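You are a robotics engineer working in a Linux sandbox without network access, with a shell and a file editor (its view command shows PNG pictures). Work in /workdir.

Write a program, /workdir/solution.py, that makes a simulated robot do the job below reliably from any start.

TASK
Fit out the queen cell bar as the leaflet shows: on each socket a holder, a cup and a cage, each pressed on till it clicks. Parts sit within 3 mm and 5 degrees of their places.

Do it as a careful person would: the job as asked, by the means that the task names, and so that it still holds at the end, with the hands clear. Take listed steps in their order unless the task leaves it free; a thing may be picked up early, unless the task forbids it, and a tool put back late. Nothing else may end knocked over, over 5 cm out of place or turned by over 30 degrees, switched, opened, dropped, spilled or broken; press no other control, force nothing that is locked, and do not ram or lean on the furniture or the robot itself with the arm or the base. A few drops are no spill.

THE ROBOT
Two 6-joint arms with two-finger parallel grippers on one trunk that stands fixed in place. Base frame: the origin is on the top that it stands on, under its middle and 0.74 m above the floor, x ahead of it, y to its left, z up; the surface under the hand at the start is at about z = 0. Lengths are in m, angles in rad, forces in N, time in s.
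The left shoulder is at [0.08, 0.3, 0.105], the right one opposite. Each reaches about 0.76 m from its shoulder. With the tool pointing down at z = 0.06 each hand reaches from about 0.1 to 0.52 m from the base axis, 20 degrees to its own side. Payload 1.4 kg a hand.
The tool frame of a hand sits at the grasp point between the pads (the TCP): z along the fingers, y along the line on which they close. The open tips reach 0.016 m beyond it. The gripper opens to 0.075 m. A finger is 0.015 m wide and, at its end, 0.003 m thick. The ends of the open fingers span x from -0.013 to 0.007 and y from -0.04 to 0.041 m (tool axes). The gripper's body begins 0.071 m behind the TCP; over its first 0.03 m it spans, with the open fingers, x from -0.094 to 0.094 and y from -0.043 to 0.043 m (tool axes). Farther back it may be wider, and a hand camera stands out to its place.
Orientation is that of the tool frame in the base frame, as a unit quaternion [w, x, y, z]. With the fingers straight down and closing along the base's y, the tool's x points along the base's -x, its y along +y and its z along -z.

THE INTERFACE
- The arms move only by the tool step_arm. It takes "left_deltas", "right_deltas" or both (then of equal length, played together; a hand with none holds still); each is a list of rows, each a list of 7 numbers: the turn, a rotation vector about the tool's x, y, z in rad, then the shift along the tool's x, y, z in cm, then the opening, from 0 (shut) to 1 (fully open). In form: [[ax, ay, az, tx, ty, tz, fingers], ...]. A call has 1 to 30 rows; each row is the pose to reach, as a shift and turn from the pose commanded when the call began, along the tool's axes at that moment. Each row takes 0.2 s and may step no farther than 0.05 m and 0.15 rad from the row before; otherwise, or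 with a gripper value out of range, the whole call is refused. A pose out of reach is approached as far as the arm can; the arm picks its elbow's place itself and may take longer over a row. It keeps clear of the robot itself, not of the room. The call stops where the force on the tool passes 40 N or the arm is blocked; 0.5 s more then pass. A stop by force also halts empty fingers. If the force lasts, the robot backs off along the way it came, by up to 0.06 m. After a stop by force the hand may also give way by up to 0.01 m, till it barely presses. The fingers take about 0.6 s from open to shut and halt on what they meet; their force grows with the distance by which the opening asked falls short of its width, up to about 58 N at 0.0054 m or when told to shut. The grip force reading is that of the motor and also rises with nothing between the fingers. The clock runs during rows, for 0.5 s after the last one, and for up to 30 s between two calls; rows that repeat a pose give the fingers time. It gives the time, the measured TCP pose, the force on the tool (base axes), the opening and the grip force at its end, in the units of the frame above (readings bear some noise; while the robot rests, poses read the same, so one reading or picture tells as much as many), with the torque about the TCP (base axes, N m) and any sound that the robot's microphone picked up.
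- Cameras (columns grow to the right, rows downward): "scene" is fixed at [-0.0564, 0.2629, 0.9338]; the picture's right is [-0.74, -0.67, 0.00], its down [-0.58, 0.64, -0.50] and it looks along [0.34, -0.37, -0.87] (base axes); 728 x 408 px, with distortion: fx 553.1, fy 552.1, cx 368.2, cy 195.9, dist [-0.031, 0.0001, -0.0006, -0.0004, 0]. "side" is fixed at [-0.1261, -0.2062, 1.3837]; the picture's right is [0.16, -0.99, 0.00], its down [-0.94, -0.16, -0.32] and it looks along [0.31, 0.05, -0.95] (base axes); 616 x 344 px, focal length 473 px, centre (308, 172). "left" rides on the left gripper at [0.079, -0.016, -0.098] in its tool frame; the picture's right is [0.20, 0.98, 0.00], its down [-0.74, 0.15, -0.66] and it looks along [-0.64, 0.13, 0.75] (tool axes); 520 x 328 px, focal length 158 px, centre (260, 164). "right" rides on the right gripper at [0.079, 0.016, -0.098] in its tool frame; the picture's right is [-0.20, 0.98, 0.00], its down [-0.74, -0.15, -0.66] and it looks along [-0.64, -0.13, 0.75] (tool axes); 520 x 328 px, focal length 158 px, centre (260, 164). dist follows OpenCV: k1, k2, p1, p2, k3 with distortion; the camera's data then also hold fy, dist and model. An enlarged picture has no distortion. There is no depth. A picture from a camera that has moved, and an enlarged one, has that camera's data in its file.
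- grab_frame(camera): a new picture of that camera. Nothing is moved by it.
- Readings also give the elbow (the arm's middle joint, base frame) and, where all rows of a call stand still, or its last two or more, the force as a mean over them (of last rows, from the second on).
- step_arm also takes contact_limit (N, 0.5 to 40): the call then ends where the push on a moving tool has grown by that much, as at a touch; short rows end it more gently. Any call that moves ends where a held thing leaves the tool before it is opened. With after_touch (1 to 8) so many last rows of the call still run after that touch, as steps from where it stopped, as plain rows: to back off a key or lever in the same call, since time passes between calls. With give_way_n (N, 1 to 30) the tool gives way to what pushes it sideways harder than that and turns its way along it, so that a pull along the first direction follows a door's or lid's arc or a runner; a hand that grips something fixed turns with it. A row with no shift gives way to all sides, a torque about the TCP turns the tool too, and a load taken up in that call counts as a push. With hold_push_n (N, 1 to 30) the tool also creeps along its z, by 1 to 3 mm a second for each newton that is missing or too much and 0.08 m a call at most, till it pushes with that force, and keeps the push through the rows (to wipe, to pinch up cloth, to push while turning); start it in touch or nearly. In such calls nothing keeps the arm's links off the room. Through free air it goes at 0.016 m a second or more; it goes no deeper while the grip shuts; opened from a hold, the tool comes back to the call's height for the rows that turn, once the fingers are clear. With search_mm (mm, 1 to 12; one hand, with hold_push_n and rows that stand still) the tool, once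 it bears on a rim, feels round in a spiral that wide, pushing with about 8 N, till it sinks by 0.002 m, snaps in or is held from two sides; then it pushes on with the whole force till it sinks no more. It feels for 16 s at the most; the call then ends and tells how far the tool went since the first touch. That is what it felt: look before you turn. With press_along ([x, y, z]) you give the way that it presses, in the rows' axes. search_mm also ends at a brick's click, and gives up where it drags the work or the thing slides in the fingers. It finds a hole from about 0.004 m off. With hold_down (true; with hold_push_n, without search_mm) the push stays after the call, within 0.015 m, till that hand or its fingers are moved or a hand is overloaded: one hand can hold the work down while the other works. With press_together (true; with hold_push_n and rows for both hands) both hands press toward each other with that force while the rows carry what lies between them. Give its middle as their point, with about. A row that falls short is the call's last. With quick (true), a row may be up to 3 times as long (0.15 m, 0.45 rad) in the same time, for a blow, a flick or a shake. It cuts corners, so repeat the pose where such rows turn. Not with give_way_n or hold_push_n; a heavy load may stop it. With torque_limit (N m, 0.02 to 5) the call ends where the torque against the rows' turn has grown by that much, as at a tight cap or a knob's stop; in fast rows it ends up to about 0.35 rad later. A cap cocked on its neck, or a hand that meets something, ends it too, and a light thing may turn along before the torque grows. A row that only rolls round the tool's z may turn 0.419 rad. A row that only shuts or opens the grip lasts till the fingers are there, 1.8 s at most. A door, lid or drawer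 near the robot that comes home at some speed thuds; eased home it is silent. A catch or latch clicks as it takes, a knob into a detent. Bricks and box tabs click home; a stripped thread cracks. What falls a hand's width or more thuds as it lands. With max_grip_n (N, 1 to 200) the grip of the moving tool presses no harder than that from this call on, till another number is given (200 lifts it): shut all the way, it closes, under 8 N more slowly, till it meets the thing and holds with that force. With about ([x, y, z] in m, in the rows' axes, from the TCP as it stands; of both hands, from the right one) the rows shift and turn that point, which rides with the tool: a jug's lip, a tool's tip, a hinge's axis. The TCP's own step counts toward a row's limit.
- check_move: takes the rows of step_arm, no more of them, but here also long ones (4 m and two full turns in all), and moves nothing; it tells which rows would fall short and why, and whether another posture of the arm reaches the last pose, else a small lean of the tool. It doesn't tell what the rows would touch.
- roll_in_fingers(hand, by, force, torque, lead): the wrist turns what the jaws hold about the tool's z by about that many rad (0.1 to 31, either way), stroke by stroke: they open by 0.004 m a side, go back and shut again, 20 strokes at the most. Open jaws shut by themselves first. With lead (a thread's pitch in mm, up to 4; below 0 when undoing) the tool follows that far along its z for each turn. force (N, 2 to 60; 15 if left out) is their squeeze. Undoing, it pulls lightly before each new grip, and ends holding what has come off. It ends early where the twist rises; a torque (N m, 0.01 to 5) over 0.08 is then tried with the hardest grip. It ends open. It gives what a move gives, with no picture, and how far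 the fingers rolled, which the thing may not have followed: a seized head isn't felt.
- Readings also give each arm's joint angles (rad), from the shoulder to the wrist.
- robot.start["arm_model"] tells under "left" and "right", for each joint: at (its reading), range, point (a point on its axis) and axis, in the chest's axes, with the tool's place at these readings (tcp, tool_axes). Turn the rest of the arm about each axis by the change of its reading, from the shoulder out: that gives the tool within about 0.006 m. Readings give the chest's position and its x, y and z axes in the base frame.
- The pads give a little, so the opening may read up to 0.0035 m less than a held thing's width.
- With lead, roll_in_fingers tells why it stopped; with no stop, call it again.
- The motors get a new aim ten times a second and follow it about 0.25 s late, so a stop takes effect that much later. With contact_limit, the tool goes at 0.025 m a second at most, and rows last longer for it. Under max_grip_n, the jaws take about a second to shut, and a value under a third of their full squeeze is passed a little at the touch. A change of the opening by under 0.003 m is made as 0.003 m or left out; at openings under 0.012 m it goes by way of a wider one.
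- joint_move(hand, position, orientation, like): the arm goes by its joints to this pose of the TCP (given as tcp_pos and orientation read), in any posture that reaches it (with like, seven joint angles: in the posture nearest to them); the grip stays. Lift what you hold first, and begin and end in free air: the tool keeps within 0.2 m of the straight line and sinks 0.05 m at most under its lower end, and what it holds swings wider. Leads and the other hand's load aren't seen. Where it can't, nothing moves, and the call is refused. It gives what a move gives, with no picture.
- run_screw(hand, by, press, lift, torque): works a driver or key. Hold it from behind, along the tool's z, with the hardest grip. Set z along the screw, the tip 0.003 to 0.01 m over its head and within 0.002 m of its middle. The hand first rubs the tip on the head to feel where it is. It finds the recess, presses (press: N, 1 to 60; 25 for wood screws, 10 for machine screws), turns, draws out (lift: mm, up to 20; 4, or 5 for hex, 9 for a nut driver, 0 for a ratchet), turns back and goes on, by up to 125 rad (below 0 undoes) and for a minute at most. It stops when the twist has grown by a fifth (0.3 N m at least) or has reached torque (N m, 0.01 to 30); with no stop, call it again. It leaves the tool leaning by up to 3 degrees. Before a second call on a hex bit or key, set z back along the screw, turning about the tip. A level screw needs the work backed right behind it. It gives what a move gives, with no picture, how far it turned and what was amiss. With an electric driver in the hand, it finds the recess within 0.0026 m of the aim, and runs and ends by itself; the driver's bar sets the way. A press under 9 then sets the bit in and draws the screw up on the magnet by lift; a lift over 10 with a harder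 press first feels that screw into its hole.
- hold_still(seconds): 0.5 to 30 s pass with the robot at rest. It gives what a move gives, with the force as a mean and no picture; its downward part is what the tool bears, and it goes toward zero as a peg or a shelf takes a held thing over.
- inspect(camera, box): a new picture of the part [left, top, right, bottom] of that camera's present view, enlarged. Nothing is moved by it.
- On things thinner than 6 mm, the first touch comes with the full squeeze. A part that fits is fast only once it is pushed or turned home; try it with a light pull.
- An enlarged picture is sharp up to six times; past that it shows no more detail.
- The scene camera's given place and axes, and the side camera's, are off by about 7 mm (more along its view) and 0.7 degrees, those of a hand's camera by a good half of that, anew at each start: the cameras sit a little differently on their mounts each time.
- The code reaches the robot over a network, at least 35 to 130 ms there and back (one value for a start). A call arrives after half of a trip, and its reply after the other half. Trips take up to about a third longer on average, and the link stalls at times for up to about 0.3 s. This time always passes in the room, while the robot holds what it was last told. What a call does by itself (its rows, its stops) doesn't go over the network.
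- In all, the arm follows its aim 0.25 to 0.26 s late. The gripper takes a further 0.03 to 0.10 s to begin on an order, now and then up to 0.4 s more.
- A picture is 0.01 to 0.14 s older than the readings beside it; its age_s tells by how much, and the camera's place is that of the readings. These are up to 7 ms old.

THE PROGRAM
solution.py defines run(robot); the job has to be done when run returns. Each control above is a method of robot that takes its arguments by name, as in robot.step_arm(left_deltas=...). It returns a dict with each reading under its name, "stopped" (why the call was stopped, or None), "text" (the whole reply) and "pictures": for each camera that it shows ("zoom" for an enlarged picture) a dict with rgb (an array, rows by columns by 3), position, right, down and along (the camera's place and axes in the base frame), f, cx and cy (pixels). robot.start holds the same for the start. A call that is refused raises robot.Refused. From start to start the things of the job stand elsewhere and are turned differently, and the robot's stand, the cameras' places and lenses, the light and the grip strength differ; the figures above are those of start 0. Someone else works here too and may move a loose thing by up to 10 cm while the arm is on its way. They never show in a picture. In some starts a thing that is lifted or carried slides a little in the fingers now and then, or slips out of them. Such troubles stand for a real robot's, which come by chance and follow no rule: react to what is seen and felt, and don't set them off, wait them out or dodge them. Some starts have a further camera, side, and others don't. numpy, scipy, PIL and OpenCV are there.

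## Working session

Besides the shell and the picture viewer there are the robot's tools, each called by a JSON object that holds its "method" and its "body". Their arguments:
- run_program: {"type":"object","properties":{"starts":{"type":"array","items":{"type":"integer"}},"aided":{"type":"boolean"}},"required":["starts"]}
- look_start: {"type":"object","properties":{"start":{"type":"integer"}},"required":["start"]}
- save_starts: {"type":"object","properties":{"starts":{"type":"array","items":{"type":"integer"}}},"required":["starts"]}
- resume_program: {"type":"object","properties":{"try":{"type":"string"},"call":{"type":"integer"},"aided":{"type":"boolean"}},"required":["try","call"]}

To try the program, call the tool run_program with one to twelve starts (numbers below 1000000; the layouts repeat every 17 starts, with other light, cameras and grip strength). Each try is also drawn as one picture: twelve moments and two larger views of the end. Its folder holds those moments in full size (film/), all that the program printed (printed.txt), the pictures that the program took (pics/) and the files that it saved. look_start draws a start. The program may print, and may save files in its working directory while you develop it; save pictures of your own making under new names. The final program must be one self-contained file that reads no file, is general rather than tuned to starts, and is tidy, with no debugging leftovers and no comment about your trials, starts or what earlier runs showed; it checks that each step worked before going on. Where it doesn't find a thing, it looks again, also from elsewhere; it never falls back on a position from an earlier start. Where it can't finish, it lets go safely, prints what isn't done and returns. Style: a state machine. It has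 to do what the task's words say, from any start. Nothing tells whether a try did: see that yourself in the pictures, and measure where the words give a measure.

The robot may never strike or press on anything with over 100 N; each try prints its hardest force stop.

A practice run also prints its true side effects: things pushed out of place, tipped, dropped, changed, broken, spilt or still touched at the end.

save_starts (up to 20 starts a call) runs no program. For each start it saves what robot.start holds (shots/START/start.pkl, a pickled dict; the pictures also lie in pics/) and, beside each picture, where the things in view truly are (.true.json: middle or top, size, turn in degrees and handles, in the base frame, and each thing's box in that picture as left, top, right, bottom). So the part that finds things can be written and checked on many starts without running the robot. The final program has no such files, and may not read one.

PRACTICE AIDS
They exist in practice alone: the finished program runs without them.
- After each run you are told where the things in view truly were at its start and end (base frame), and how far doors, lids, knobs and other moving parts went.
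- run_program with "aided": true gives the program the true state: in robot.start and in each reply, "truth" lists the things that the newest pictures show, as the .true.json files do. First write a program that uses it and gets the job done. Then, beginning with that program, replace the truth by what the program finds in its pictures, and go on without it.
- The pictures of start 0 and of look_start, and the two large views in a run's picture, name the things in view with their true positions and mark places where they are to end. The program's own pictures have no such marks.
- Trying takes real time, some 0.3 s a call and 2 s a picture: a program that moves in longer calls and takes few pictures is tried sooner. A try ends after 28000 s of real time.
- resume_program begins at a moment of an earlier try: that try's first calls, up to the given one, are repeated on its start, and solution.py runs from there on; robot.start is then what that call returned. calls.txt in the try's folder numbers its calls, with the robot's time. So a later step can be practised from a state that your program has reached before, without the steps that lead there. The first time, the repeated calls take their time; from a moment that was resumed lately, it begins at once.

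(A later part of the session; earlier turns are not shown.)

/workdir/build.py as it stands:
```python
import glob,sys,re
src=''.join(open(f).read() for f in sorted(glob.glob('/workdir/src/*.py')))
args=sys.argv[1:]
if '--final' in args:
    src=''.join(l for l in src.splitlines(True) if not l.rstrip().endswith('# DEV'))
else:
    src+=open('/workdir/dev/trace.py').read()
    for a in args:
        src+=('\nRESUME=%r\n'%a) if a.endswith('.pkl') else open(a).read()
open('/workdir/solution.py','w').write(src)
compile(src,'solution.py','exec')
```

```bash
cd /workdir; python3 build.py --final; python3 dev/lint.py; awk 'length>120' solution.py; grep -n -i -E "dev_|trace|DEV|pickle|open\(" solution.py; wc -l solution.py; sed -n 1,222p solution.py
```

```text
unused local edges {'up'}
unused local edges {'eye', 'up'}
attrs set()
once []
undefined set()
2277 solution.py
"""Fits out the queen cell bar: a holder, a cup and a cage on each of its five sockets.

The hand cameras survey the table, which also calibrates the arms. Then one part after another is
taken by sight, stood up if it lies, lined up over a socket and pressed down till it clicks.
The state machine is the class Job, at the end of this file.
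"""

import copy
from collections import Counter
from contextlib import suppress
from functools import cached_property

import cv2
import numpy as np
from scipy import ndimage
from scipy.spatial.transform import Rotation

UP = np.array([0.0, 0.0, 1.0])
TOOL_DOWN = np.diag([-1.0, 1.0, -1.0])
RANDOM = np.random.default_rng(1)


# ---------------------------------------------------------------- geometry

def unit(v):
    v = np.asarray(v, float)
    return v / (np.linalg.norm(v, axis=-1, keepdims=True) + 1e-12)


def skew(v):
    return np.array([[0, -v[2], v[1]], [v[2], 0, -v[0]], [-v[1], v[0], 0]], float)


def rot(v):
    """Rotation matrix of a rotation vector."""
    return cv2.Rodrigues(np.asarray(v, float))[0]


def rotvec(R):
    return Rotation.from_matrix(R).as_rotvec()


def heading(angle):
    return np.stack([np.cos(angle), np.sin(angle), 0.0 * angle], -1)


def wrapped(angle):
    return (angle + np.pi) % (2 * np.pi) - np.pi


def angle_between(a, b):
    return float(np.arccos(np.clip(np.dot(unit(a), unit(b)), -1, 1)))


def turn_onto(a, b):
    """The shortest rotation that takes direction a to direction b."""
    return rot(unit(np.cross(a, b)) * angle_between(a, b))


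def is_standing(axis):
    return np.abs(axis[..., 2]) > 0.8


def frame_of(axis):
    """Axes (columns) with z along axis, and x as nearly upward as it can be."""
    x = UP if abs(axis[2]) < 0.95 else np.array([1.0, 0.0, 0.0])
    x = unit(x - axis * (x @ axis))
    return np.column_stack([x, np.cross(axis, x), axis])


def spun(angle, axis):
    """Rotations by an array of angles about axis 0 (x), 1 (y) or 2 (z)."""
    angle = np.asarray(angle, float)
    R = np.zeros(angle.shape + (3, 3))
    i, j = (axis + 1) % 3, (axis + 2) % 3
    R[..., axis, axis] = 1
    R[..., i, i] = R[..., j, j] = np.cos(angle)
    R[..., j, i] = np.sin(angle)
    R[..., i, j] = -R[..., j, i]
    return R


def tool_axes(bearing, tilt):
    """A downward tool whose camera lies toward bearing; a positive tilt lowers the camera."""
    return spun(np.asarray(bearing) - np.pi, 2) @ spun(-np.asarray(tilt), 1) @ TOOL_DOWN


class Chain:
    """One arm's kinematics, and the model of where it truly is at given readings.

    The arm turns about the vertical, pitches at shoulder, elbow and wrist, then leans and rolls
    the tool. Its links are complex numbers (outward + i * upward) in the plane of the arm.
    Joint angles and poses may come as stacks.
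    """

    JOINTS = [0, 1, 3, 4, 5, 6]
    GIVE = np.radians([0.0, 0.06, 0.1, 0.35, 0.45, 0.0])     # rad per N m of gravity load
    PLAY = np.radians([0.09, 0.04, 0.04, 0.08, 0.08, 0.06])  # half the backlash
    # Errors: joint offsets, shift of the base, turn of the camera about the fingertips, give.
    SPREAD = np.r_[0.015, 0.03, 0.04, 0.04, 0.04, 0.04, [0.012] * 3, [0.007] * 3,
                   1e-6, 0.0007, 0.001, 0.003, 0.003, 1e-6]

    def __init__(self, model, chest, picture):
        at, axes = np.array(model["at"])[self.JOINTS], np.array(model["axis"])[self.JOINTS]
        points, tcp = np.array(model["point"])[self.JOINTS] + chest, np.array(model["tcp"]) + chest
        self.low, self.high = np.array(model["range"])[self.JOINTS].T
        self.low[2] = 0.45                   # the elbow stays bent
        self.base = points[0] * [1, 1, 0]
        self.sign = np.sign(axes[0, 2])      # the left arm is the right one's mirror image
        wrist = points[5] + axes[5] * (axes[5] @ (points[4] - points[5]))
        corners = np.vstack([points[1:4], wrist]) - self.base
        corners = corners @ heading(self.sign * at[0]) + 1j * corners[:, 2]
        self.shoulder, self.links = corners[0], np.diff(corners) * np.exp(1j * np.cumsum(at[1:4]))
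        self.offset = np.zeros(3)
        tool = self.frames(at)[1]
        self.offset = tool.T @ (tcp - wrist)
        self.errors = np.zeros(len(self.SPREAD))
        place, camera = camera_of(picture)
        self.given_mount = (tool.T @ (place - tcp), tool.T @ camera)
        self.mount_shift = np.zeros(3)

    def frames(self, q):
        """TCP, tool axes, and the place and axis of each joint."""
        pitches = np.cumsum(q[..., 1:4], -1)
        corners = self.shoulder + np.cumsum(self.links * np.exp(-1j * pitches), -1)
        corners = np.concatenate([0 * corners[..., :1], 0 * corners[..., :1] + self.shoulder,
                                  corners, corners[..., 2:]], -1)
        places = self.base + heading(self.sign * q[..., :1]) * corners.real[..., None] + UP * corners.imag[..., None]
        pitched = spun(self.sign * q[..., 0], 2) @ spun(pitches[..., 2] - np.pi, 1)
        R = pitched @ spun(self.sign * (np.pi / 2 - q[..., 4]), 0) @ spun(-self.sign * q[..., 5], 2) @ TOOL_DOWN
        across = pitched[..., 1]
        axes = np.stack([0 * across + self.sign * UP, across, across, across,
                         -self.sign * pitched[..., 0], self.sign * R[..., 2]], -2)
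        return places[..., 5, :] + R @ self.offset, R, places, axes

    def solve(self, p, R):
        """Joint angles that give a pose; NaN where it is too far."""
        wrist = p - R @ self.offset - self.base
        turn = np.arctan2(wrist[..., 1], wrist[..., 0])
        M = spun(-turn, 2) @ R @ TOOL_DOWN
        pitch = np.arctan2(M[..., 0, 2], M[..., 2, 2]) + np.pi
        upper, fore, hand = self.links
        span = (np.hypot(wrist[..., 0], wrist[..., 1]) + 1j * wrist[..., 2]
                - self.shoulder - hand * np.exp(-1j * pitch))
        cosine = (np.abs(span) ** 2 - abs(upper) ** 2 - abs(fore) ** 2) / (2 * abs(upper * fore))
        elbow = np.arccos(np.where(np.abs(cosine) <= 1, cosine, np.nan)) + np.angle(fore / upper)
        shoulder = np.angle((upper + fore * np.exp(-1j * elbow)) * np.conj(span))
        return np.stack([self.sign * turn, shoulder, elbow, wrapped(pitch - shoulder - elbow),
                         np.pi / 2 + self.sign * np.arcsin(np.clip(M[..., 1, 2], -1, 1)),
                         -self.sign * np.arctan2(M[..., 1, 0], M[..., 1, 1])], -1)

    def slack(self, q):
        """How far the nearest joint is from its stop; -1 for a pose out of reach."""
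        return np.nan_to_num(np.minimum(q - self.low, self.high - q).min(-1), nan=-1.0)

    def jacobian(self, q, point):
        """Motion and turn of a point of the room, carried by the tool, for each joint."""
        _, _, places, axes = self.frames(q + self.bias(q))
        return np.vstack([np.cross(axes, point - self.errors[6:9] - places).T, axes.T])

    def gravity_load(self, q):
        _, R, P, axes = self.frames(q)
        masses = [(1, 1.4, (P[..., 1, :] + P[..., 2, :]) / 2), (2, 1.0, (P[..., 2, :] + P[..., 3, :]) / 2),
                  (3, 0.8, P[..., 4, :]), (5, 0.7, P[..., 5, :] + 0.075 * R[..., 2])]
        load = np.zeros(q.shape)
        for last, mass, centre in masses:
            arm = centre[..., None, :] - P
            load -= 9.8 * mass * (np.arange(6) <= last) * (axes[..., 0] * arm[..., 1] - axes[..., 1] * arm[..., 0])
        return load

    def bias(self, q, lag=0.0):
        """True joint angles less the readings; lag is the way each joint last moved."""
        return self.errors[:6] + (self.GIVE + self.errors[12:]) * self.gravity_load(q) - self.PLAY * lag

    def true_frames(self, q, lag=0.0):
        p, R, places, axes = self.frames(q + self.bias(q, lag))
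        return p + self.errors[6:9], R, places + self.errors[6:9], axes

    def pose(self, q, lag=0.0):
        return self.true_frames(q, lag)[:2]

    def readings_for(self, p, R):
        """The readings at which the tool truly has this pose."""
        true = self.solve(p - self.errors[6:9], R)
        return true - self.bias(true - self.errors[:6])

    def mount(self):
        """The camera's place and axes in the tool frame."""
        turn = rot(self.errors[9:12])
        return TIP + turn @ (self.given_mount[0] + self.mount_shift - TIP), turn @ self.given_mount[1]

    def readings_of(self, picture, near):
        """The joint readings behind a picture's camera data, which has more digits."""
        place, axes = camera_of(picture)
        R = axes @ self.given_mount[1].T
        q = self.solve(place - R @ self.given_mount[0], R)
        return q if np.abs(q - near).max() < 0.02 else near


def camera_of(picture):
    axes = np.column_stack([picture["right"], picture["down"], picture["along"]])
    return np.array(picture["position"], float), Rotation.from_matrix(axes).as_matrix()


# The gripper, in the tool frame. The pads meet in the plane y = 0.
TIP = np.array([0.007, 0.0, 0.016])


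def finger_back(z):
    return np.interp(z, [-0.064, -0.053, -0.026, 0.0165], [-0.097, -0.07, -0.046, -0.005])


def finger_thickness(z):
    return np.interp(z, [-0.064, -0.036, -0.0103, 0.015], [0.025, 0.018, 0.00765, 0.00326])


def in_fingers(points, gap, margin):
    """Which points (tool frame) lie in the fingers or in the body behind them."""
    x, y, z = points[..., 0], np.abs(points[..., 1]), points[..., 2]
    finger = ((z < 0.0165 + margin) & (x > finger_back(z) - 1.4 * margin) & (y > gap / 2 - margin)
              & (y < gap / 2 + finger_thickness(z) + margin))
    return (x < 0.007 + margin) & (z > -0.2) & (finger | ((z < -0.06) & (y < 0.05)))
```

```bash
cd /workdir; grep -v "# DEV$" src/d_arm.py; grep -v "# DEV$" src/f_room.py
```

```text
# ---------------------------------------------------------------- one arm

class Interrupted(Exception):
    """A move that didn't get to its end."""


class Refusal(Interrupted):
    """A move that the robot didn't begin."""


class Arm:
    """Moves one arm in closed loop on its joint readings, and takes its camera's pictures."""

    FRICTION = np.array([0.008, 0.003, 0.003, 0.012, 0.014, 0.012])   # rad that a moving joint trails
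    DRAG = np.array([0.0, 0.0021, 0.0026, 0.005, 0.005, 0.0])         # and more for each N m that it bears
    STIFFNESS = np.array([80.0, 80.0, 80.0, 10.0, 10.0, 10.0])        # N m per rad
    FULL_GAP = 0.075

    def __init__(self, robot, side):
        start = robot.start
        self.robot, self.side = robot, side
        self.lens = start["pictures"][side]
        self.chain = Chain(start["arm_model"][side], np.array(start["chest position"]), self.lens)
        self.white = white_of([self.lens["rgb"]])
        self.trail = {1: np.ones(6), -1: np.ones(6)}      # learnt factors on the friction, for each way
        self.lag, self.clicks, self.gap = np.zeros(6), 0, start[side + "_finger_gap"]
        self.q = np.array(start[side + "_joint angles"])[Chain.JOINTS]
        self.aim, self.opening = self.q.copy(), 1.0
        self.home, self.other, self.verdicts = self.posture(0, 0.22, 0.16), None, {}

    def posture(self, inward, radius, height, tilt=0.0, lean=0.0, roll=0.0):
        """Joint angles with the tool over the table, inward degrees from straight ahead."""
        sign = self.chain.sign
        turn = spun(sign * np.radians(inward), 2)
        R = turn @ spun(-tilt, 1) @ spun(sign * lean, 0) @ spun(sign * roll, 2) @ TOOL_DOWN
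        return self.chain.solve(self.chain.base + turn @ [radius, 0, height], R)

    def call(self, control, **arguments):
        try:
            reply = getattr(self.robot, control)(**arguments)
        except self.robot.Refused as refusal:
            raise Refusal(str(refusal)) from None
        heard = "".join(line for line in reply["text"].splitlines() if line.startswith("heard"))
        self.clicks += "snap" in heard or "click" in heard
        if self.side + "_joint angles" in reply:
            q = np.array(reply[self.side + "_joint angles"])[Chain.JOINTS]
            self.lag = np.where(np.abs(q - self.q) > 0.003, np.sign(q - self.q), self.lag)
            self.q, self.gap = q, reply[self.side + "_finger_gap"]
        if reply.get("stopped"):
            self.aim = self.q
            raise Interrupted(reply["stopped"])
        return reply

    def pose(self):
        return self.chain.pose(self.q, self.lag)

    def locate(self, point):
        """Where a point of the tool frame is in the room."""
        p, R = self.pose()
        return p + R @ point

    def row(self, posture):
        """The row of step_arm that leads from the present aim to a posture."""
        (p, goal), (R, axes), _, _ = self.chain.frames(np.array([self.aim, posture]))
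        return [*rotvec(R.T @ axes).tolist(), *(100 * R.T @ (goal - p)).tolist(), self.opening]

    def above(self, p, R, height):
        """The place at a height over p. Near the arm's base, the way up bends back, away from the camera."""
        outward, back = (p - self.chain.base) * [1, 1, 0], -unit(R[..., 0] * [1, 1, 0])
        bend = ramp(np.linalg.norm(outward, axis=-1), 0.13, 0.1) * ((outward * back).sum(-1) > 0)
        return p + UP * height + back * (bend * np.clip(1.5 * (height - 0.018), 0, 0.04))[..., None]

    def clear_of_body(self, p, R, rise, leeway=0.0):
        """Whether the robot finds that the tool can come down to a pose, even if that is leeway nearer to it.

        It isn't asked while the other arm is out, as that arm will have made way by then.
        """
        outward = (p - self.chain.base) * [1, 1, 0]
        if np.linalg.norm(outward) > 0.25:
            return True
        key = (*np.rint(np.r_[p, leeway] * 1000), *np.rint(R.ravel() * 50))
        if key not in self.verdicts and np.abs(self.other.q - self.other.home).max() < 0.1:
            places = np.array([self.above(p, R, height) for height in (rise, 0.018, -0.002)])
            down = self.chain.readings_for(places - unit(outward) * leeway, R)
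            way = np.linspace(self.aim, np.r_[down[0, 0], self.home[1:4], down[0, 4:]], 4)[1:]
            postures = (*way, (way[-1] + down[0]) / 2, *down)
            self.verdicts[key] = self.chain.slack(down).min() > 0 and "short" not in self.call(
                "check_move", **{self.side + "_deltas": [self.row(q) for q in postures]})["text"]
        return self.verdicts.get(key, True)

    def command(self, aim, rest=True):
        aim = np.clip(aim, self.chain.low, self.chain.high)
        p, R, _, _ = self.chain.frames(aim)
        row, before, self.aim = self.row(aim), self.aim, aim
        try:
            self.call("joint_move", hand=self.side, position=p.tolist(), like=np.insert(aim, 2, 0).tolist(),
                      orientation=np.roll(Rotation.from_matrix(R).as_quat(), 1).tolist())
        except Refusal:
            # Close to the robot's body, a short step goes as far as it can.
            if np.linalg.norm(row[:3]) > 0.14 or np.linalg.norm(row[3:6]) > 4.5:
                self.aim = before
                raise
            self.call("step_arm", **{self.side + "_deltas": [row]})
        if rest:
            self.call("hold_still", seconds=0.5)

    def relax(self):
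        """Aim where the arm is, so that it neither pushes nor creeps."""
        self.command(self.q)

    def friction(self, q):
        return self.FRICTION + self.DRAG * np.abs(self.chain.gravity_load(q))

    def lead(self, q, way):
        """How far each aim must be ahead of a joint that is to move this way at a posture."""
        return ((way > 0) * self.trail[1] - (way < 0) * self.trail[-1]) * self.friction(q)

    def shift(self, change):
        """Turn the joints by this much, and learn from how far they stay behind their aims."""
        way, goal = np.sign(change), self.q + change
        self.command(np.where(way != 0, goal + self.lead(goal, way), self.q + 0.6 * (self.aim - self.q)))
        for sign in (1, -1):
            behind = sign * (self.aim - self.q) / self.friction(goal)
            learn = (way == sign) & (behind > -0.3) & (behind < 2.0)
            self.trail[sign] += 0.4 * learn * (behind - self.trail[sign])

    def go(self, *postures):
        """Go through these postures, straight by the joints from each to the next."""
        stops = [self.q]
        for posture in postures:
            span = np.abs(posture - stops[-1]).max()
            if span > 0.003:
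                stops += list(np.linspace(stops[-1], posture, int(span / 0.7) + 2)[1:])
        for stop in stops[1:-1]:
            self.command(stop, rest=False)
        if len(stops) > 1:
            self.shift(np.where(np.abs(stops[-1] - self.q) > 0.003, stops[-1] - self.q, 0.0))

    def place(self, point, target, R, sideways=0.002, upward=0.002, turn=0.025, rounds=3):
        """Bring a point of the tool frame to target, within these tolerances.

        A joint that moves ends a little off, so only those move that are worth it.
        """
        weight = 1 / np.array([sideways, sideways, upward, turn, turn, turn])
        for _ in range(rounds):
            p, now = self.pose()
            miss = weight * np.r_[target - p - now @ point, rotvec(R @ now.T)]
            if max(np.hypot(*miss[:2]), np.abs(miss[2:]).max()) < 1:
                return
            goal = self.chain.readings_for(target - R @ point, R)
            if np.abs(goal - self.q).max() > 0.06 and self.chain.slack(goal) > 0:
                self.go(goal)
                continue
            J = weight[:, None] * self.chain.jacobian(self.q, p + now @ point)
            options = []
            for moving in np.ndindex((2,) * 6):
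                A = J * moving
                change = np.linalg.solve(A.T @ A + 20 * np.eye(6), A.T @ miss) * moving
                change = np.clip(self.q + np.clip(change, -0.1, 0.1), self.chain.low, self.chain.high) - self.q
                options.append((((J @ change - miss) ** 2).sum() + ((0.002 * A) ** 2).sum(), change * moving))
            change = min(options, key=lambda option: option[0])[1]
            if not change.any():
                return
            self.shift(change)

    def sink(self, point, target, R, sideways, upward):
        """Like place, but down in short steps, as the tool swings out in the course of a long one."""
        for height in np.arange(0.008, self.locate(point)[2] - target[2] - 0.003, 0.008)[::-1]:
            self.place(point, target + UP * height, R, 0.002, 0.002, rounds=1)
        self.place(point, target, R, sideways, upward, rounds=4)

    def rise(self, height):
        """Go up, the first part of the way more exactly."""
        p, R = self.pose()
        for lift in np.arange(height, 0, -0.018)[::-1]:
            self.place(np.zeros(3), self.above(p, R, lift), R, 0.003, 0.003, 0.05, rounds=1)

    def downward(self, point):
        """The change of the joints that lowers a point by a metre, and the lead that it needs."""
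        change = np.linalg.solve(self.chain.jacobian(self.q, self.locate(point)), np.r_[-UP, 0, 0, 0])
        return change, self.lead(self.q, np.sign(change) * (np.abs(change) > 0.3))

    def touch(self, point, most):
        """Lower a point of the tool till it is held up; False if it gets farther than most."""
        start, (change, lead) = self.q, self.downward(point)
        heights = [self.locate(point)[2]]
        for depth in np.arange(0.003, most + 0.009, 0.003):
            self.command(start + lead + change * depth)
            heights.append(self.locate(point)[2])
            if len(heights) > 3 and heights[-3] - heights[-1] < 0.002:
                self.command(self.q + lead)
                return True
            if heights[0] - heights[-1] > most:
                break
        return False

    def push(self, point, line, R, force):
        """Press down on the vertical through line with a point of the tool, the tool's axes kept at R."""
        here = self.locate(point)
        goal = self.chain.readings_for(np.r_[line[:2], here[2]] - R @ point, R)
        goal = goal if np.abs(goal - self.q).max() < 0.2 else self.q
        torque = self.chain.jacobian(self.q, here)[:3].T @ (-UP * force)
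        self.command(goal + self.downward(point)[1] * [0, 1, 1, 0, 0, 0] + torque / self.STIFFNESS)

    def feel_for_hole(self, force):
        """Press straight down, and let the robot feel round till what it holds sinks in."""
        self.relax()
        with suppress(Interrupted):
            self.call("step_arm", **{self.side + "_deltas": [self.row(self.aim)] * 2}, hold_push_n=force,
                      search_mm=3, press_along=(-self.pose()[1][2]).tolist())
        self.aim = self.q

    def fingers(self, gap, squeeze=None):
        options = {"max_grip_n": squeeze} if squeeze else {}
        self.opening = min(gap / self.FULL_GAP, 1.0)
        self.call("step_arm", **{self.side + "_deltas": [self.row(self.aim)] * 3}, **options)

    def picture(self, left, top, width):
        box = [left, top, left + width, top + int(width * 164 / 260 + 0.5)]
        return self.call("inspect", camera=self.side, box=box)["pictures"]["zoom"]

    def view_of(self, picture):
        self.q = self.chain.readings_of(picture, self.q)
        return View(picture, self.white, self.chain, self.q, self.lag, self.gap)

    def wide_view(self):
        """The whole field of view at twice the resolution."""
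        tiles = [[self.picture(x, y, 260) for x in (0, 260)] for y in (0, 164)]
        rgb = np.vstack([np.hstack([tile["rgb"] for tile in row]) for row in tiles])
        return self.view_of({**tiles[0][0], "rgb": rgb})

    def close_view(self, points, margin):
        """An enlarged view of these points with margin (m) around them."""
        p, R = self.pose()
        place, axes = self.chain.mount()
        local = (np.atleast_2d(points) - p - R @ place) @ R @ axes
        depth = np.maximum(local[:, 2:], 0.03)
        uv = local[:, :2] / depth * self.lens["f"] + [self.lens["cx"], self.lens["cy"]]
        pad = margin * self.lens["f"] / depth
        low, high = (uv - pad).min(0), (uv + pad).max(0)
        width = int(np.clip(max((high - low) * [1, 260 / 164]), 87, 520))
        size = np.array([width, int(width * 164 / 260 + 0.5)])
        corner = np.clip(np.rint((low + high - size) / 2), 0, [520, 328] - size).astype(int)
        return self.view_of(self.picture(int(corner[0]), int(corner[1]), width))


# ---------------------------------------------------------------- the room

def hand_spheres(chain, gap, held=None):
    """The gripper, and the part that it holds, as rows of (x, y, z, radius) in the tool frame."""
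    rows = []
    for z in (0.0145, 0.006, -0.004, -0.015, -0.028, -0.045):
        r = finger_thickness(z) / 2
        rows += [(x, side * (gap / 2 + r), z, r)
                 for x in np.linspace(0.007 - r, finger_back(z) + 1.4 * r, 3) for side in (-1, 1)]
    rows += [(x, y, -0.071, 0.010) for x in (0.0, -0.03, -0.06, -0.09) for y in (-0.036, 0.0, 0.036)]
    rows += [(x, y, -0.092, 0.018) for x in (-0.008, -0.08) for y in (-0.026, 0.026)]
    rows += [(-0.044, 0.0, z, 0.036) for z in (-0.105, -0.135, -0.165)]
    camera = np.array([0.087, np.sign(chain.given_mount[0][1]) * 0.017, -0.107])
    rows += [(*camera, 0.025), (0.05, camera[1] / 2, -0.115, 0.022), (0.015, 0.0, -0.115, 0.022)]
    if held:
        ends = np.linspace(-1, 1, 4) * (held.kind.length / 2 - 0.7 * held.kind.radius)
        rows += [(*(held.centre + held.axis * end), held.kind.radius) for end in ends]
    return np.array(rows)


def cylinder(start, end, radius, overhang=0.0):
    return np.r_[(start + end) / 2, unit(end - start), np.linalg.norm(end - start) / 2 + overhang, radius]


def cylinder_distance(points, cylinders):
    """Signed distance from each point to the nearest of these cylinders."""
    if not len(cylinders):
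        return np.ones(points.shape[:-1])
    cylinders, flat = np.array(cylinders, np.float32), points.reshape(-1, 3).astype(np.float32)
    centres, axes = cylinders[:, :3], cylinders[:, 3:6]
    along = axes @ flat.T - (centres * axes).sum(1)[:, None]
    square = (flat ** 2).sum(1) - 2 * centres @ flat.T + (centres ** 2).sum(1)[:, None]
    radial = np.sqrt(np.maximum(square - along ** 2, 0)) - cylinders[:, 7:]
    return corner_distance(radial, np.abs(along) - cylinders[:, 6:7]).min(0).reshape(points.shape[:-1])


def upper_arm_distance(points, joints):
    """From points to the middle line of the upper arm, for each of a stack of postures."""
    upper, offsets = (joints[:, 2] - joints[:, 1])[:, None], points - joints[:, 1:2]
    share = np.clip((offsets * upper).sum(-1, keepdims=True) / (upper ** 2).sum(-1, keepdims=True), 0, 1)
    return np.linalg.norm(offsets - share * upper, axis=-1)


def corner_distance(a, b):
    """Signed distance to a body from the distances to two of its faces that meet at right angles."""
    return np.sqrt(np.maximum(a, 0) ** 2 + np.maximum(b, 0) ** 2) + np.minimum(np.maximum(a, b), 0)


class Room:
    """The bar with what is on it, the loose parts, and all else that the arms keep clear of."""

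    LOW = 0.022        # height of the cradle and of other flat things
    LEAN = 1.9         # how steeply the leaflet rises behind its foot
    VOXEL = 0.01

    def __init__(self, arms):
        self.arms, self.loose = arms, []
        self.filled = np.zeros(len(Bar.SOCKETS), int)     # how many parts each socket bears

    def chart(self, free, bar):
        """Take the bar's place, and the obstacles from the cells that were seen to be table."""
        self.bar_axes = spun(np.arctan2(bar.axes[1, 0], bar.axes[0, 0]), 2)
        self.sockets = np.r_[bar.centre[:2], Bar.TOP] + np.outer(Bar.SOCKETS, self.bar_axes[:, 0])
        cells = Plan.points(0.0)
        off_bar = np.abs((cells - bar.centre) @ self.bar_axes)[..., :2] - Bar.CRADLE
        blocked = ((free < 0.5) & (off_bar.max(-1) > 0.006)).astype(np.uint8)
        for part in self.loose:
            Plan.draw(blocked, part.centre, part.axis * part.kind.length / 2, part.kind.radius + 0.008, 0)
        blocked = cv2.morphologyEx(blocked, cv2.MORPH_OPEN, Plan.disc(0.007))
        low = (blocked > 0) | (off_bar.max(-1) < 0.004)
        self.low = (ndimage.distance_transform_edt(~low) - ndimage.distance_transform_edt(low)) * Plan.CELL

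        # What is bulky is tall. Walls go on beside the robot; all else rises from its near edge.
        tall = cv2.morphologyEx(blocked, cv2.MORPH_OPEN, np.ones((33, 33))) > 0
        near = Plan.cell(np.array([0.26, 0.0]))[0]
        tall[:near] = tall[near]
        heights, height = np.zeros(Plan.SHAPE), tall[0] * 1.0
        for row in range(Plan.SHAPE[0]):
            heights[row] = height = (height + self.LEAN * Plan.CELL) * tall[row]
        stride = int(self.VOXEL / Plan.CELL + 0.5)
        heights = ndimage.maximum_filter(heights, (1, 21))[::stride, ::stride]
        self.tall = ndimage.distance_transform_edt(heights[..., None] <= np.arange(55) * self.VOXEL) * self.VOXEL

    def part_on(self, socket, kind):
        return Part(kind, self.sockets[socket] + UP * (kind.seat - Bar.TOP), UP)

    def fitted(self):
        """All that stands on the bar."""
        return [self.part_on(k, kind) for k, count in enumerate(self.filled) for kind in KINDS[:count] or (STUD,)]

    def fixtures(self, arm, socket):
        """The robot's own body, and the stacks on all sockets but the given one."""
        cylinders = [cylinder(np.array([-0.012, 0.0, 0.0]), np.array([-0.012, 0.0, 0.8]), 0.04),
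                     cylinder(np.array([0.005, -0.3, 0.035]), np.array([0.005, 0.3, 0.035]), 0.025)]
        for other in self.arms:
            cylinders.append(cylinder(other.chain.base, other.chain.base + UP * 0.15, 0.043))
            if other is not arm:
                tcp, _, joints, _ = other.chain.true_frames(other.home)
                cylinders += [cylinder(joints[1], joints[2], 0.04, 0.03), cylinder(joints[2], joints[3], 0.045, 0.03),
                              cylinder(joints[3], tcp, 0.1, 0.02)]
        for k, count in enumerate(self.filled):
            top = ((STUD,) + KINDS)[count]
            if k != socket:
                cylinders.append(cylinder(self.sockets[k], self.part_on(k, top).centre + UP * top.length / 2, 0.0115))
        return cylinders

    def distances(self, points, fixtures, ignore=None):
        """From points to the firm things, and to the loose and the low ones."""
        voxels = np.moveaxis(points - np.r_[Plan.CORNER, 0], -1, 0) / self.VOXEL
        firm = ndimage.map_coordinates(self.tall, voxels, order=1, mode="nearest") - 0.008
        parts = [part.cylinder for part in self.loose if part is not ignore]
        low = corner_distance(self.low[Plan.cell(points)], points[..., 2] - self.LOW)
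        return np.minimum(firm, cylinder_distance(points, fixtures)), np.minimum(low, cylinder_distance(points, parts))

    def hiddenness(self, arm, postures, targets, ignore, socket):
        """From 0 to 1, how much of a part at each target is hidden from the camera in each posture."""
        p, R, joints, _ = arm.chain.true_frames(postures)
        sight = unit(p + R @ arm.chain.mount()[0] - targets)
        points = targets[:, None] + sight[:, None] * np.arange(0.012, 0.12, 0.007)[:, None]
        firm, loose = self.distances(points, self.fixtures(arm, socket), ignore)
        return ramp(np.min([firm, loose, upper_arm_distance(points, joints) - 0.035], (0, 2)), 0.003, -0.004)

    def clearances(self, arm, postures, spheres, ignore=None, socket=None):
        """For each posture: the arm's distance to the table, to firm things and to loose ones."""
        fixtures, results = self.fixtures(arm, socket), [np.zeros((3, 0))]
        radii = np.r_[spheres[:, 3], 0.04, 0.04, 0.035, 0.035, 0.04]
        for first in range(0, len(postures), 100):
            p, R, joints, _ = arm.chain.true_frames(postures[first:first + 100])
            hand = p[:, None] + spheres[:, :3] @ R.swapaxes(1, 2)
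            links = np.array([[0, 0, 1], [0, 1, 0], [1 / 3, 2 / 3, 0], [2 / 3, 1 / 3, 0], [1, 0, 0]]) @ joints[:, 2:5]
            points = np.concatenate([hand, links], 1)
            firm, loose = self.distances(points, fixtures, ignore)
            own = upper_arm_distance(hand, joints) - np.where(spheres[:, 0] > 0.04, 0.02, 0.035)
            firm[:, :len(spheres)] = np.minimum(firm[:, :len(spheres)], own)
            results.append((np.array([points[..., 2], firm, loose]) - radii).min(-1))
        return np.hstack(results)

    def route(self, arm, goal, spheres):
        """Postures between which the arm goes straight by its joints to goal; None if there is no way."""
        ends = np.array([arm.q, goal])
        at_ends = self.clearances(arm, ends, spheres).min(0)
        weights = np.array([0.35, 0.35, 0.3, 0.2, 0.18, 0.09])     # m of travel for a rad

        def length(a, b):
            return np.linalg.norm((a - b) * weights, axis=-1)

        def safe(a, b, margin):
            steps = np.linspace(0, 1, int(length(a, b).max() / 0.015) + 3)[:, None, None]
            late = 0.08 / np.maximum(np.abs(b - a).max(-1, keepdims=True), 0.32)     # the wrist trails the other joints
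            postures = (a + (b - a) * np.clip(steps * (1 + late) - late * [0, 0, 0, 1, 1, 1], 0, 1)).reshape(-1, 6)
            needed = np.minimum((at_ends[:, None] - 0.004 + 0.25 * length(postures, ends[:, None])).min(0), margin)
            return (self.clearances(arm, postures, spheres).min(0) > needed).reshape(len(steps), -1).all(0)

        if safe(ends[:1], ends[1:], 0.022)[0]:
            return [goal]
        for margin, spread in ((0.022, 0.2), (0.015, 0.35), (0.008, 0.5)):
            stops = []
            for end in ends:
                scatter = RANDOM.normal(0, spread, (250, 6)) * RANDOM.uniform(0.4, 1.4, (250, 1))
                near = end + scatter * [0.7, 1, 1, 1, 0.7, 1]
                near = near[arm.chain.slack(near) > 0.03]
                room = self.clearances(arm, near, spheres).min(0)
                near = near[np.argsort(length(near, end) - 2.5 * np.minimum(room, 0.06))[:30]]
                stops.append(np.vstack([end, near[safe(end[None], near, margin)]]))
            a, b = np.repeat(stops[0], len(stops[1]), 0), np.tile(stops[1], (len(stops[0]), 1))
            order = np.argsort(length(ends[0], a) + length(a, b) + length(b, goal))
            for batch in (order[:10], order[10:40], RANDOM.permutation(order[40:])[:80]):
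                good = batch[safe(a[batch], b[batch], margin)] if len(batch) else []
                if len(good):
                    return [a[good[0]], b[good[0]], goal]
        return None
```

```bash
cd /workdir; grep -v "# DEV$" src/g_planner.py
```

```text
# ---------------------------------------------------------------- choosing picks and puts

BEARINGS = np.arange(24) * np.pi / 12
TILTS = np.radians([0, 15, -15, 30, -28, 44, -38])
TURNING_TILT = TILTS[5]      # a part taken like this is stood up by tilting the tool the other way
HOVER, SOCKET_HOVER = 0.045, 0.03


class Stance:
    """A pose of one arm's tool that is approached from rise above it."""

    def __init__(self, arm=None, p=None, R=None, gap=None, rise=None, cost=np.inf, socket=None):
        self.arm, self.p, self.R, self.gap, self.rise, self.cost, self.socket = arm, p, R, gap, rise, cost, socket

    def hover(self):
        return self.arm.chain.readings_for(self.arm.above(self.p, self.R, self.rise), self.R)

    def is_clear(self, leeway=0.0):
        return self.arm.clear_of_body(self.p, self.R, self.rise, leeway)


def headroom(held, R):
    """How far the tool must rise for its fingertips to be well over the part that they are on."""
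    return max(HOVER, R[2] @ (held.centre - TIP * [0, 0, 1]) + held.kind.lowest(R @ held.axis) + 0.025)


def grasp_point(kind, centre, axis, R, gap, offset, drop):
    """Where the TCP goes to take a part with the tool's axes at R.

    The grip lies offset nearer to the camera's side than the usual one, and drop lower.
    """
    x, y = R[..., 0], R[..., 1]
    down = unit(y * y[..., 2:] - UP)
    slope = (down * x).sum(-1)
    pad = np.interp(slope, [-0.57, 0, 0.57], [-0.004, 0.0005, 0.006])
    corner = np.maximum((0.007 - pad) * slope, (-0.005 - pad) * slope)
    lying = np.minimum(kind.radius - kind.tips[1], kind.radius - 0.0005 - (gap / 2 + 0.002) * np.abs(y[..., 2]))
    depth = np.where(is_standing(axis), kind.length / 2 - kind.tips[0], lying) - corner
    shift = unit(np.cross(UP, y)) * np.asarray(offset)[..., None] - UP * drop
    return centre + shift + down * depth[..., None] - x * pad[..., None] - R[..., 2] * 0.0165


def tilt_for(held, pitch):
    """The tool's tilt at which a held part leans by pitch from upright toward the camera."""
    return wrapped(pitch - np.arctan2(held.axis[0], -held.axis[2]))


class Planner:
    """Finds the cheapest next move for one kind of part, in the room as it is now.

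    A part goes onto its socket from a standing start, so one that lies is first stood up on a
    free spot; one that can't be stood up as it lies is first laid down another way.
    """

    STEP = 3.0       # what one more pick and put costs

    def __init__(self, room, kind, shunned, tries):
        self.room, self.kind, self.shunned = room, kind, shunned
        self.gap = 2 * kind.radius + 0.012
        self.sockets = np.flatnonzero(room.filled == KINDS.index(kind))
        self.reluctance = 8 * self.STEP * (tries[self.sockets] - tries[self.sockets].min())
        grid = np.mgrid[0.11:0.48:0.028, -0.62:0.62:0.028, 0.008:0.009].reshape(3, -1).T
        space = np.minimum(*room.distances(grid, room.fixtures(room.arms[0], None)))
        self.spots = grid[space > 0.022 + kind.length / 3] * [1, 1, 0]
        self.detour = 2.0 * np.linalg.norm(self.spots[:, None] - room.sockets[self.sockets], axis=-1).min(1)

    def rate(self, arm, p, R, gap, rise, ignore=None, socket=None, watched=None):
        """The cost of each of these poses, from what it comes near and how well the watched point shows.

        It is infinite where the pose can't be taken.
        """
        postures = arm.chain.readings_for(np.array([p, arm.above(p, R, rise)]), R)
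        slack = (arm.chain.slack(postures) + [[0.0], [0.02]]).min(0)
        cost, reached = np.full(len(p), np.inf), slack > 0.035
        spheres = hand_spheres(arm.chain, gap)
        table, firm, loose = self.room.clearances(arm, postures[0, reached], spheres, ignore, socket)
        possible = (table > -0.001) & (firm > 0) & (loose > -0.008)
        cost[reached] = (ramp(slack[reached], 0.2, 0.03) + 1.5 * ramp(firm, 0.02, 0) + ramp(loose, 0.007, 0)
                         + 8 * ramp(loose, 0, -0.006) + np.where(possible, 0, np.inf))
        if watched is not None:
            reached = cost < np.inf
            targets = np.broadcast_to(watched, p.shape)[reached]
            cost[reached] += 4 * self.STEP * self.room.hiddenness(arm, postures[0, reached], targets, ignore, socket)
        for other, posture, barred in self.shunned:
            if other is arm:
                distance = np.linalg.norm(postures[1, reached] - posture, axis=1)
                cost[reached] += (np.where(distance < 0.07, np.inf, np.exp(-(distance / 0.3) ** 2)) if barred
                                  else 3 * np.exp(-(distance / 0.2) ** 2))
        return cost

    def insertion(self, arm, held):
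        """The best way to press a held part onto a socket that the robot finds clear of its body."""
        tilt, best = tilt_for(held, 0.0), Stance()
        if not TILTS.min() - 0.1 < tilt < TILTS.max() or abs(held.axis[1]) > 0.1:
            return best
        bearings = np.arange(48) * np.pi / 24
        R = tool_axes(bearings, tilt)
        seats = [self.room.part_on(socket, self.kind) for socket in self.sockets]
        costs = np.array([self.rate(arm, seat.centre - R @ held.centre, R, self.gap, SOCKET_HOVER, socket=socket,
                                    watched=seat.ends[0] + UP * 0.012) for socket, seat in zip(self.sockets, seats)])
        costs += 0.6 * np.abs(heading(bearings) @ self.room.bar_axes[:, 0]) + 12 * max(abs(tilt) - 0.07, 0)
        costs += self.reluctance[:, None]
        for i, k in zip(*np.unravel_index(np.argsort(costs, axis=None), costs.shape)):
            if costs[i, k] >= best.cost:
                break
            p = seats[i].centre - R[k] @ held.centre
            stance = Stance(arm, p, R[k], self.gap, SOCKET_HOVER, costs[i, k], self.sockets[i])
            if not stance.is_clear(0.004):
                stance.cost += self.STEP if stance.is_clear(0.001) else np.inf
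            best = min(best, stance, key=lambda stance: stance.cost)
        if self.kind is CAGE and best.cost < np.inf:      # it may have to be tried on every socket
            best.cost += np.clip(costs.min(1)[self.reluctance == 0] - best.cost, 0, self.STEP).mean()
        return best

    def grip(self, axis, tilt, offset, drop):
        """How a part sits in the tool that takes it so."""
        part, R = Part(self.kind, np.zeros(3), axis), tool_axes(0.0, tilt)
        return part.in_tool(grasp_point(self.kind, part.centre, axis, R, self.gap, offset, drop), R)

    def over_spots(self, arm, held, tilt, spots, picking=True):
        """Poses, by spot and bearing, in which a held part rests on the table; and their costs."""
        R = tool_axes(BEARINGS, tilt)
        p = spots[:, None] + UP * self.kind.lowest(R[0] @ held.axis) - R @ held.centre
        spheres = hand_spheres(arm.chain, held.opening)
        short = max(0.0, (spheres[:, 3] - spheres[:, :3] @ R[0, 2]).max() - p[0, 0, 2])
        p[..., 2] += short
        watched = (p + R @ held.centre).reshape(-1, 3) if picking else None
        cost = self.rate(arm, p.reshape(-1, 3), np.tile(R, (len(spots), 1, 1)), held.opening, headroom(held, R[0]),
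                         watched=watched)
        return p, R, cost.reshape(p.shape[:2]) + (150 * short if short < 0.007 else np.inf)

    @cached_property
    def from_standing(self):
        """What it costs to fit a part that stands on each spot."""
        costs, tilts = [], np.tile(TILTS, len(self.kind.drops))
        grips = [self.grip(UP, tilt, 0.0, drop) for drop in self.kind.drops for tilt in TILTS]
        for arm in self.room.arms:
            fits = np.array([self.insertion(arm, grip).cost for grip in grips]) + np.arange(len(grips)) // len(TILTS)
            picks = {k: self.over_spots(arm, grips[k], tilts[k], self.spots)[2].min(1) + abs(tilts[k])
                     for k in np.argsort(fits)[:1 if fits[0] < 2 else 3] if fits[k] < np.inf}
            if picks:
                costs.append(np.min([pick + fits[k] for k, pick in picks.items()], 0))
                if 0 not in picks:
                    upright = self.over_spots(arm, grips[0], 0.0, self.spots)[2].min(1)
                    costs.append(upright + self.STEP + costs[-1].min())
        return np.min(costs + [np.full(len(self.spots), np.inf)], 0) + self.detour

    @cached_property
    def from_lying(self):
        """The same for a part that lies on each spot with its top toward each bearing."""
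        grip = self.grip(heading(0.0), TURNING_TILT, self.kind.offsets[0], 0.0)
        return np.min([self.over_spots(arm, grip, TURNING_TILT, self.spots)[2] + TURNING_TILT
                       + self.standing_up(arm, grip).cost for arm in self.room.arms], 0) + self.detour[:, None]

    def best_spot(self, arm, held, tilt, ahead):
        """The best put on the table at this tilt, given the cost ahead by spot and bearing."""
        best, order = Stance(), np.argsort(ahead.min(1))
        for first in range(0, len(order), 30):
            spots = order[first:first + 30]
            if ahead[spots[0]].min() + self.STEP + 0.3 >= best.cost:
                break
            p, R, cost = self.over_spots(arm, held, tilt, self.spots[spots], picking=False)
            cost += ahead[spots] + self.STEP
            spot, bearing = np.unravel_index(cost.argmin(), cost.shape)
            if cost.min() < best.cost:
                best = Stance(arm, p[spot, bearing], R[bearing], held.opening, headroom(held, R[0]), cost.min())
        return best

    def standing_tilt(self, held):
        """The tilt at which to stand a held part on the table, and how far from upright it is then."""
        tilt = np.clip(tilt_for(held, 0.0), self.kind.least_tilt, TURNING_TILT)
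        return tilt, angle_between(tool_axes(0.0, tilt) @ held.axis, UP)

    def standing_up(self, arm, held):
        tilt, lean = self.standing_tilt(held)
        if lean > self.kind.most_lean:
            return Stance()
        return self.best_spot(arm, held, tilt, self.from_standing[:, None] + 3 * lean)

    def laying_down(self, arm, held):
        tilts = np.radians(np.arange(-38, 45, 2))
        slopes = np.abs((tool_axes(0.0, tilts) @ held.axis)[:, 2])
        k = np.argmin(slopes + 0.02 * np.abs(tilts))
        if slopes[k] > 0.45:
            return Stance()
        axis = tool_axes(0.0, tilts[k]) @ held.axis
        turn = int(np.rint(np.arctan2(axis[1], axis[0]) / BEARINGS[1]))
        return self.best_spot(arm, held, tilts[k], np.roll(self.from_lying, -turn, 1))

    def put(self, arm, held, may_insert=True):
        """The best place for a held part; its cost includes all that is still to do with the part."""
        best = self.insertion(arm, held) if may_insert else Stance()
        for steps, way in enumerate((self.standing_up, self.laying_down), 1):
            if best.cost > steps * self.STEP and len(self.spots):
                best = min(best, way(arm, held), key=lambda stance: stance.cost)
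        return best

    def families(self, part):
        """The kinds of grip on a part, as (extra cost, bearings, leans, width, offset, drop).

        The dear ones are for tight places: off the middle of the pads, by the two faces, or by one end.
        """
        kind, toward, width = self.kind, np.arctan2(part.axis[1], part.axis[0]), 2 * self.kind.radius
        asides = (0.0035, -0.0035) if kind is CUP else ()
        if is_standing(part.axis):
            return ([(k, BEARINGS, [0.0], width, 0.0, drop) for k, drop in enumerate(kind.drops)]
                    + [(2.0, BEARINGS, [0.0], width, aside, 0.0) for aside in asides])
        leans, across = np.radians([0, 10, -10, 18, -18]), [toward + np.pi / 2, toward - np.pi / 2]
        families = [(0.6 * (k > 0), [toward + turn], leans, width, offset, 0.0)
                    for turn in (0, np.pi) for k, offset in enumerate(kind.offsets)]
        families.append((1.5 if kind is CUP else 3.0, across, [0.0], kind.length + width * abs(part.axis[2]), 0.0, 0.0))
        for aside in asides:
            families.append((2.0, across, [0.0], kind.length, aside, 0.0))
            families += [(3.0, toward + turn + np.array([0, 0.35, -0.35]), leans, width, 1.85 * aside, 0.0)
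                         for turn in (0, np.pi)]
        return sorted(families, key=lambda family: family[0])

    def grasps(self, arm, part):
        """The ways in which an arm can take a part, the cheapest for each way of holding it."""
        kind, toward, stances = self.kind, np.arctan2(part.axis[1], part.axis[0]), []
        for extra, bearings, leans, width, offset, drop in self.families(part):
            if extra > 1 and any(stance.cost < extra for stance in stances):
                break
            bearing, lean, tilt = (a.ravel() for a in np.meshgrid(bearings, leans, TILTS))
            R = Rotation.from_rotvec(np.outer(lean, part.axis)).as_matrix() @ tool_axes(bearing, tilt)
            offsets = offset * ((tilt > 0.6) | (kind is CAGE or extra > 0))
            for gap, narrow in ((min(width + 0.012, Arm.FULL_GAP), 0.0), (min(width + 0.006, Arm.FULL_GAP), 0.7)):
                p = grasp_point(kind, part.centre, part.axis, R, gap, offsets, drop)
                rise = headroom(part.in_tool(p[0], R[0]), R[0])
                cost = self.rate(arm, p, R, gap, rise, ignore=part, watched=part.centre)
                cost += np.maximum(tilt, -2 * tilt) + (lean * 0.06 / kind.radius) ** 2
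                if not is_standing(part.axis):
                    cost += 2 * np.abs(np.sin(2 * (bearing - toward)))
                    cost += self.STEP * ramp(tilt, 0, -0.5) * (part.evidence < 0.3)     # its top shows from an end
                for k in np.arange(len(TILTS)) + len(TILTS) * cost.reshape(-1, len(TILTS)).argmin(0):
                    if cost[k] < np.inf:
                        stances.append(Stance(arm, p[k], R[k], gap, rise, cost[k] + extra + narrow))
        return stances

    def least_ahead(self, held):
        """A lower bound on what put() costs."""
        tilt, lean = self.standing_tilt(held)
        if lean > self.kind.most_lean:
            return 2 * self.STEP + 1.2
        return min(12 * max(abs(tilt) + lean - 0.07, 0), self.STEP + 0.3 + 3 * lean)

    def pick(self, parts, active):
        """(part, stance) of the best pick, or None; the arm that is out already is preferred."""
        options = []
        for part in parts:
            for arm in self.room.arms:
                for stance in self.grasps(arm, part):
                    stance.cost += 0.5 * (arm is not active) + np.linalg.norm(stance.p - arm.pose()[0])
                    held = part.in_tool(stance.p, stance.R).between_pads()
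                    options.append((stance.cost + self.least_ahead(held), part, stance, held))
        best, least, known = None, np.inf, {}
        for bound, part, stance, held in sorted(options, key=lambda option: option[0]):
            if bound + 0.5 > least:
                break
            key = (stance.arm.side, *np.rint(held.axis * 8), np.rint(held.centre @ held.axis / 0.008))
            if key not in known:
                known[key] = self.put(stance.arm, held).cost
            if stance.cost + known[key] < least:
                best, least = (part, stance), stance.cost + known[key]
        return best
```

```bash
cd /workdir; cp solution.py final_v2.py; md5sum solution.py; df -h /workdir | tail -1
```

```text
b2fb4c3538c32097c3699aaa9b6d4486  solution.py
/dev/vda        252G   16G   66G  20% /
```

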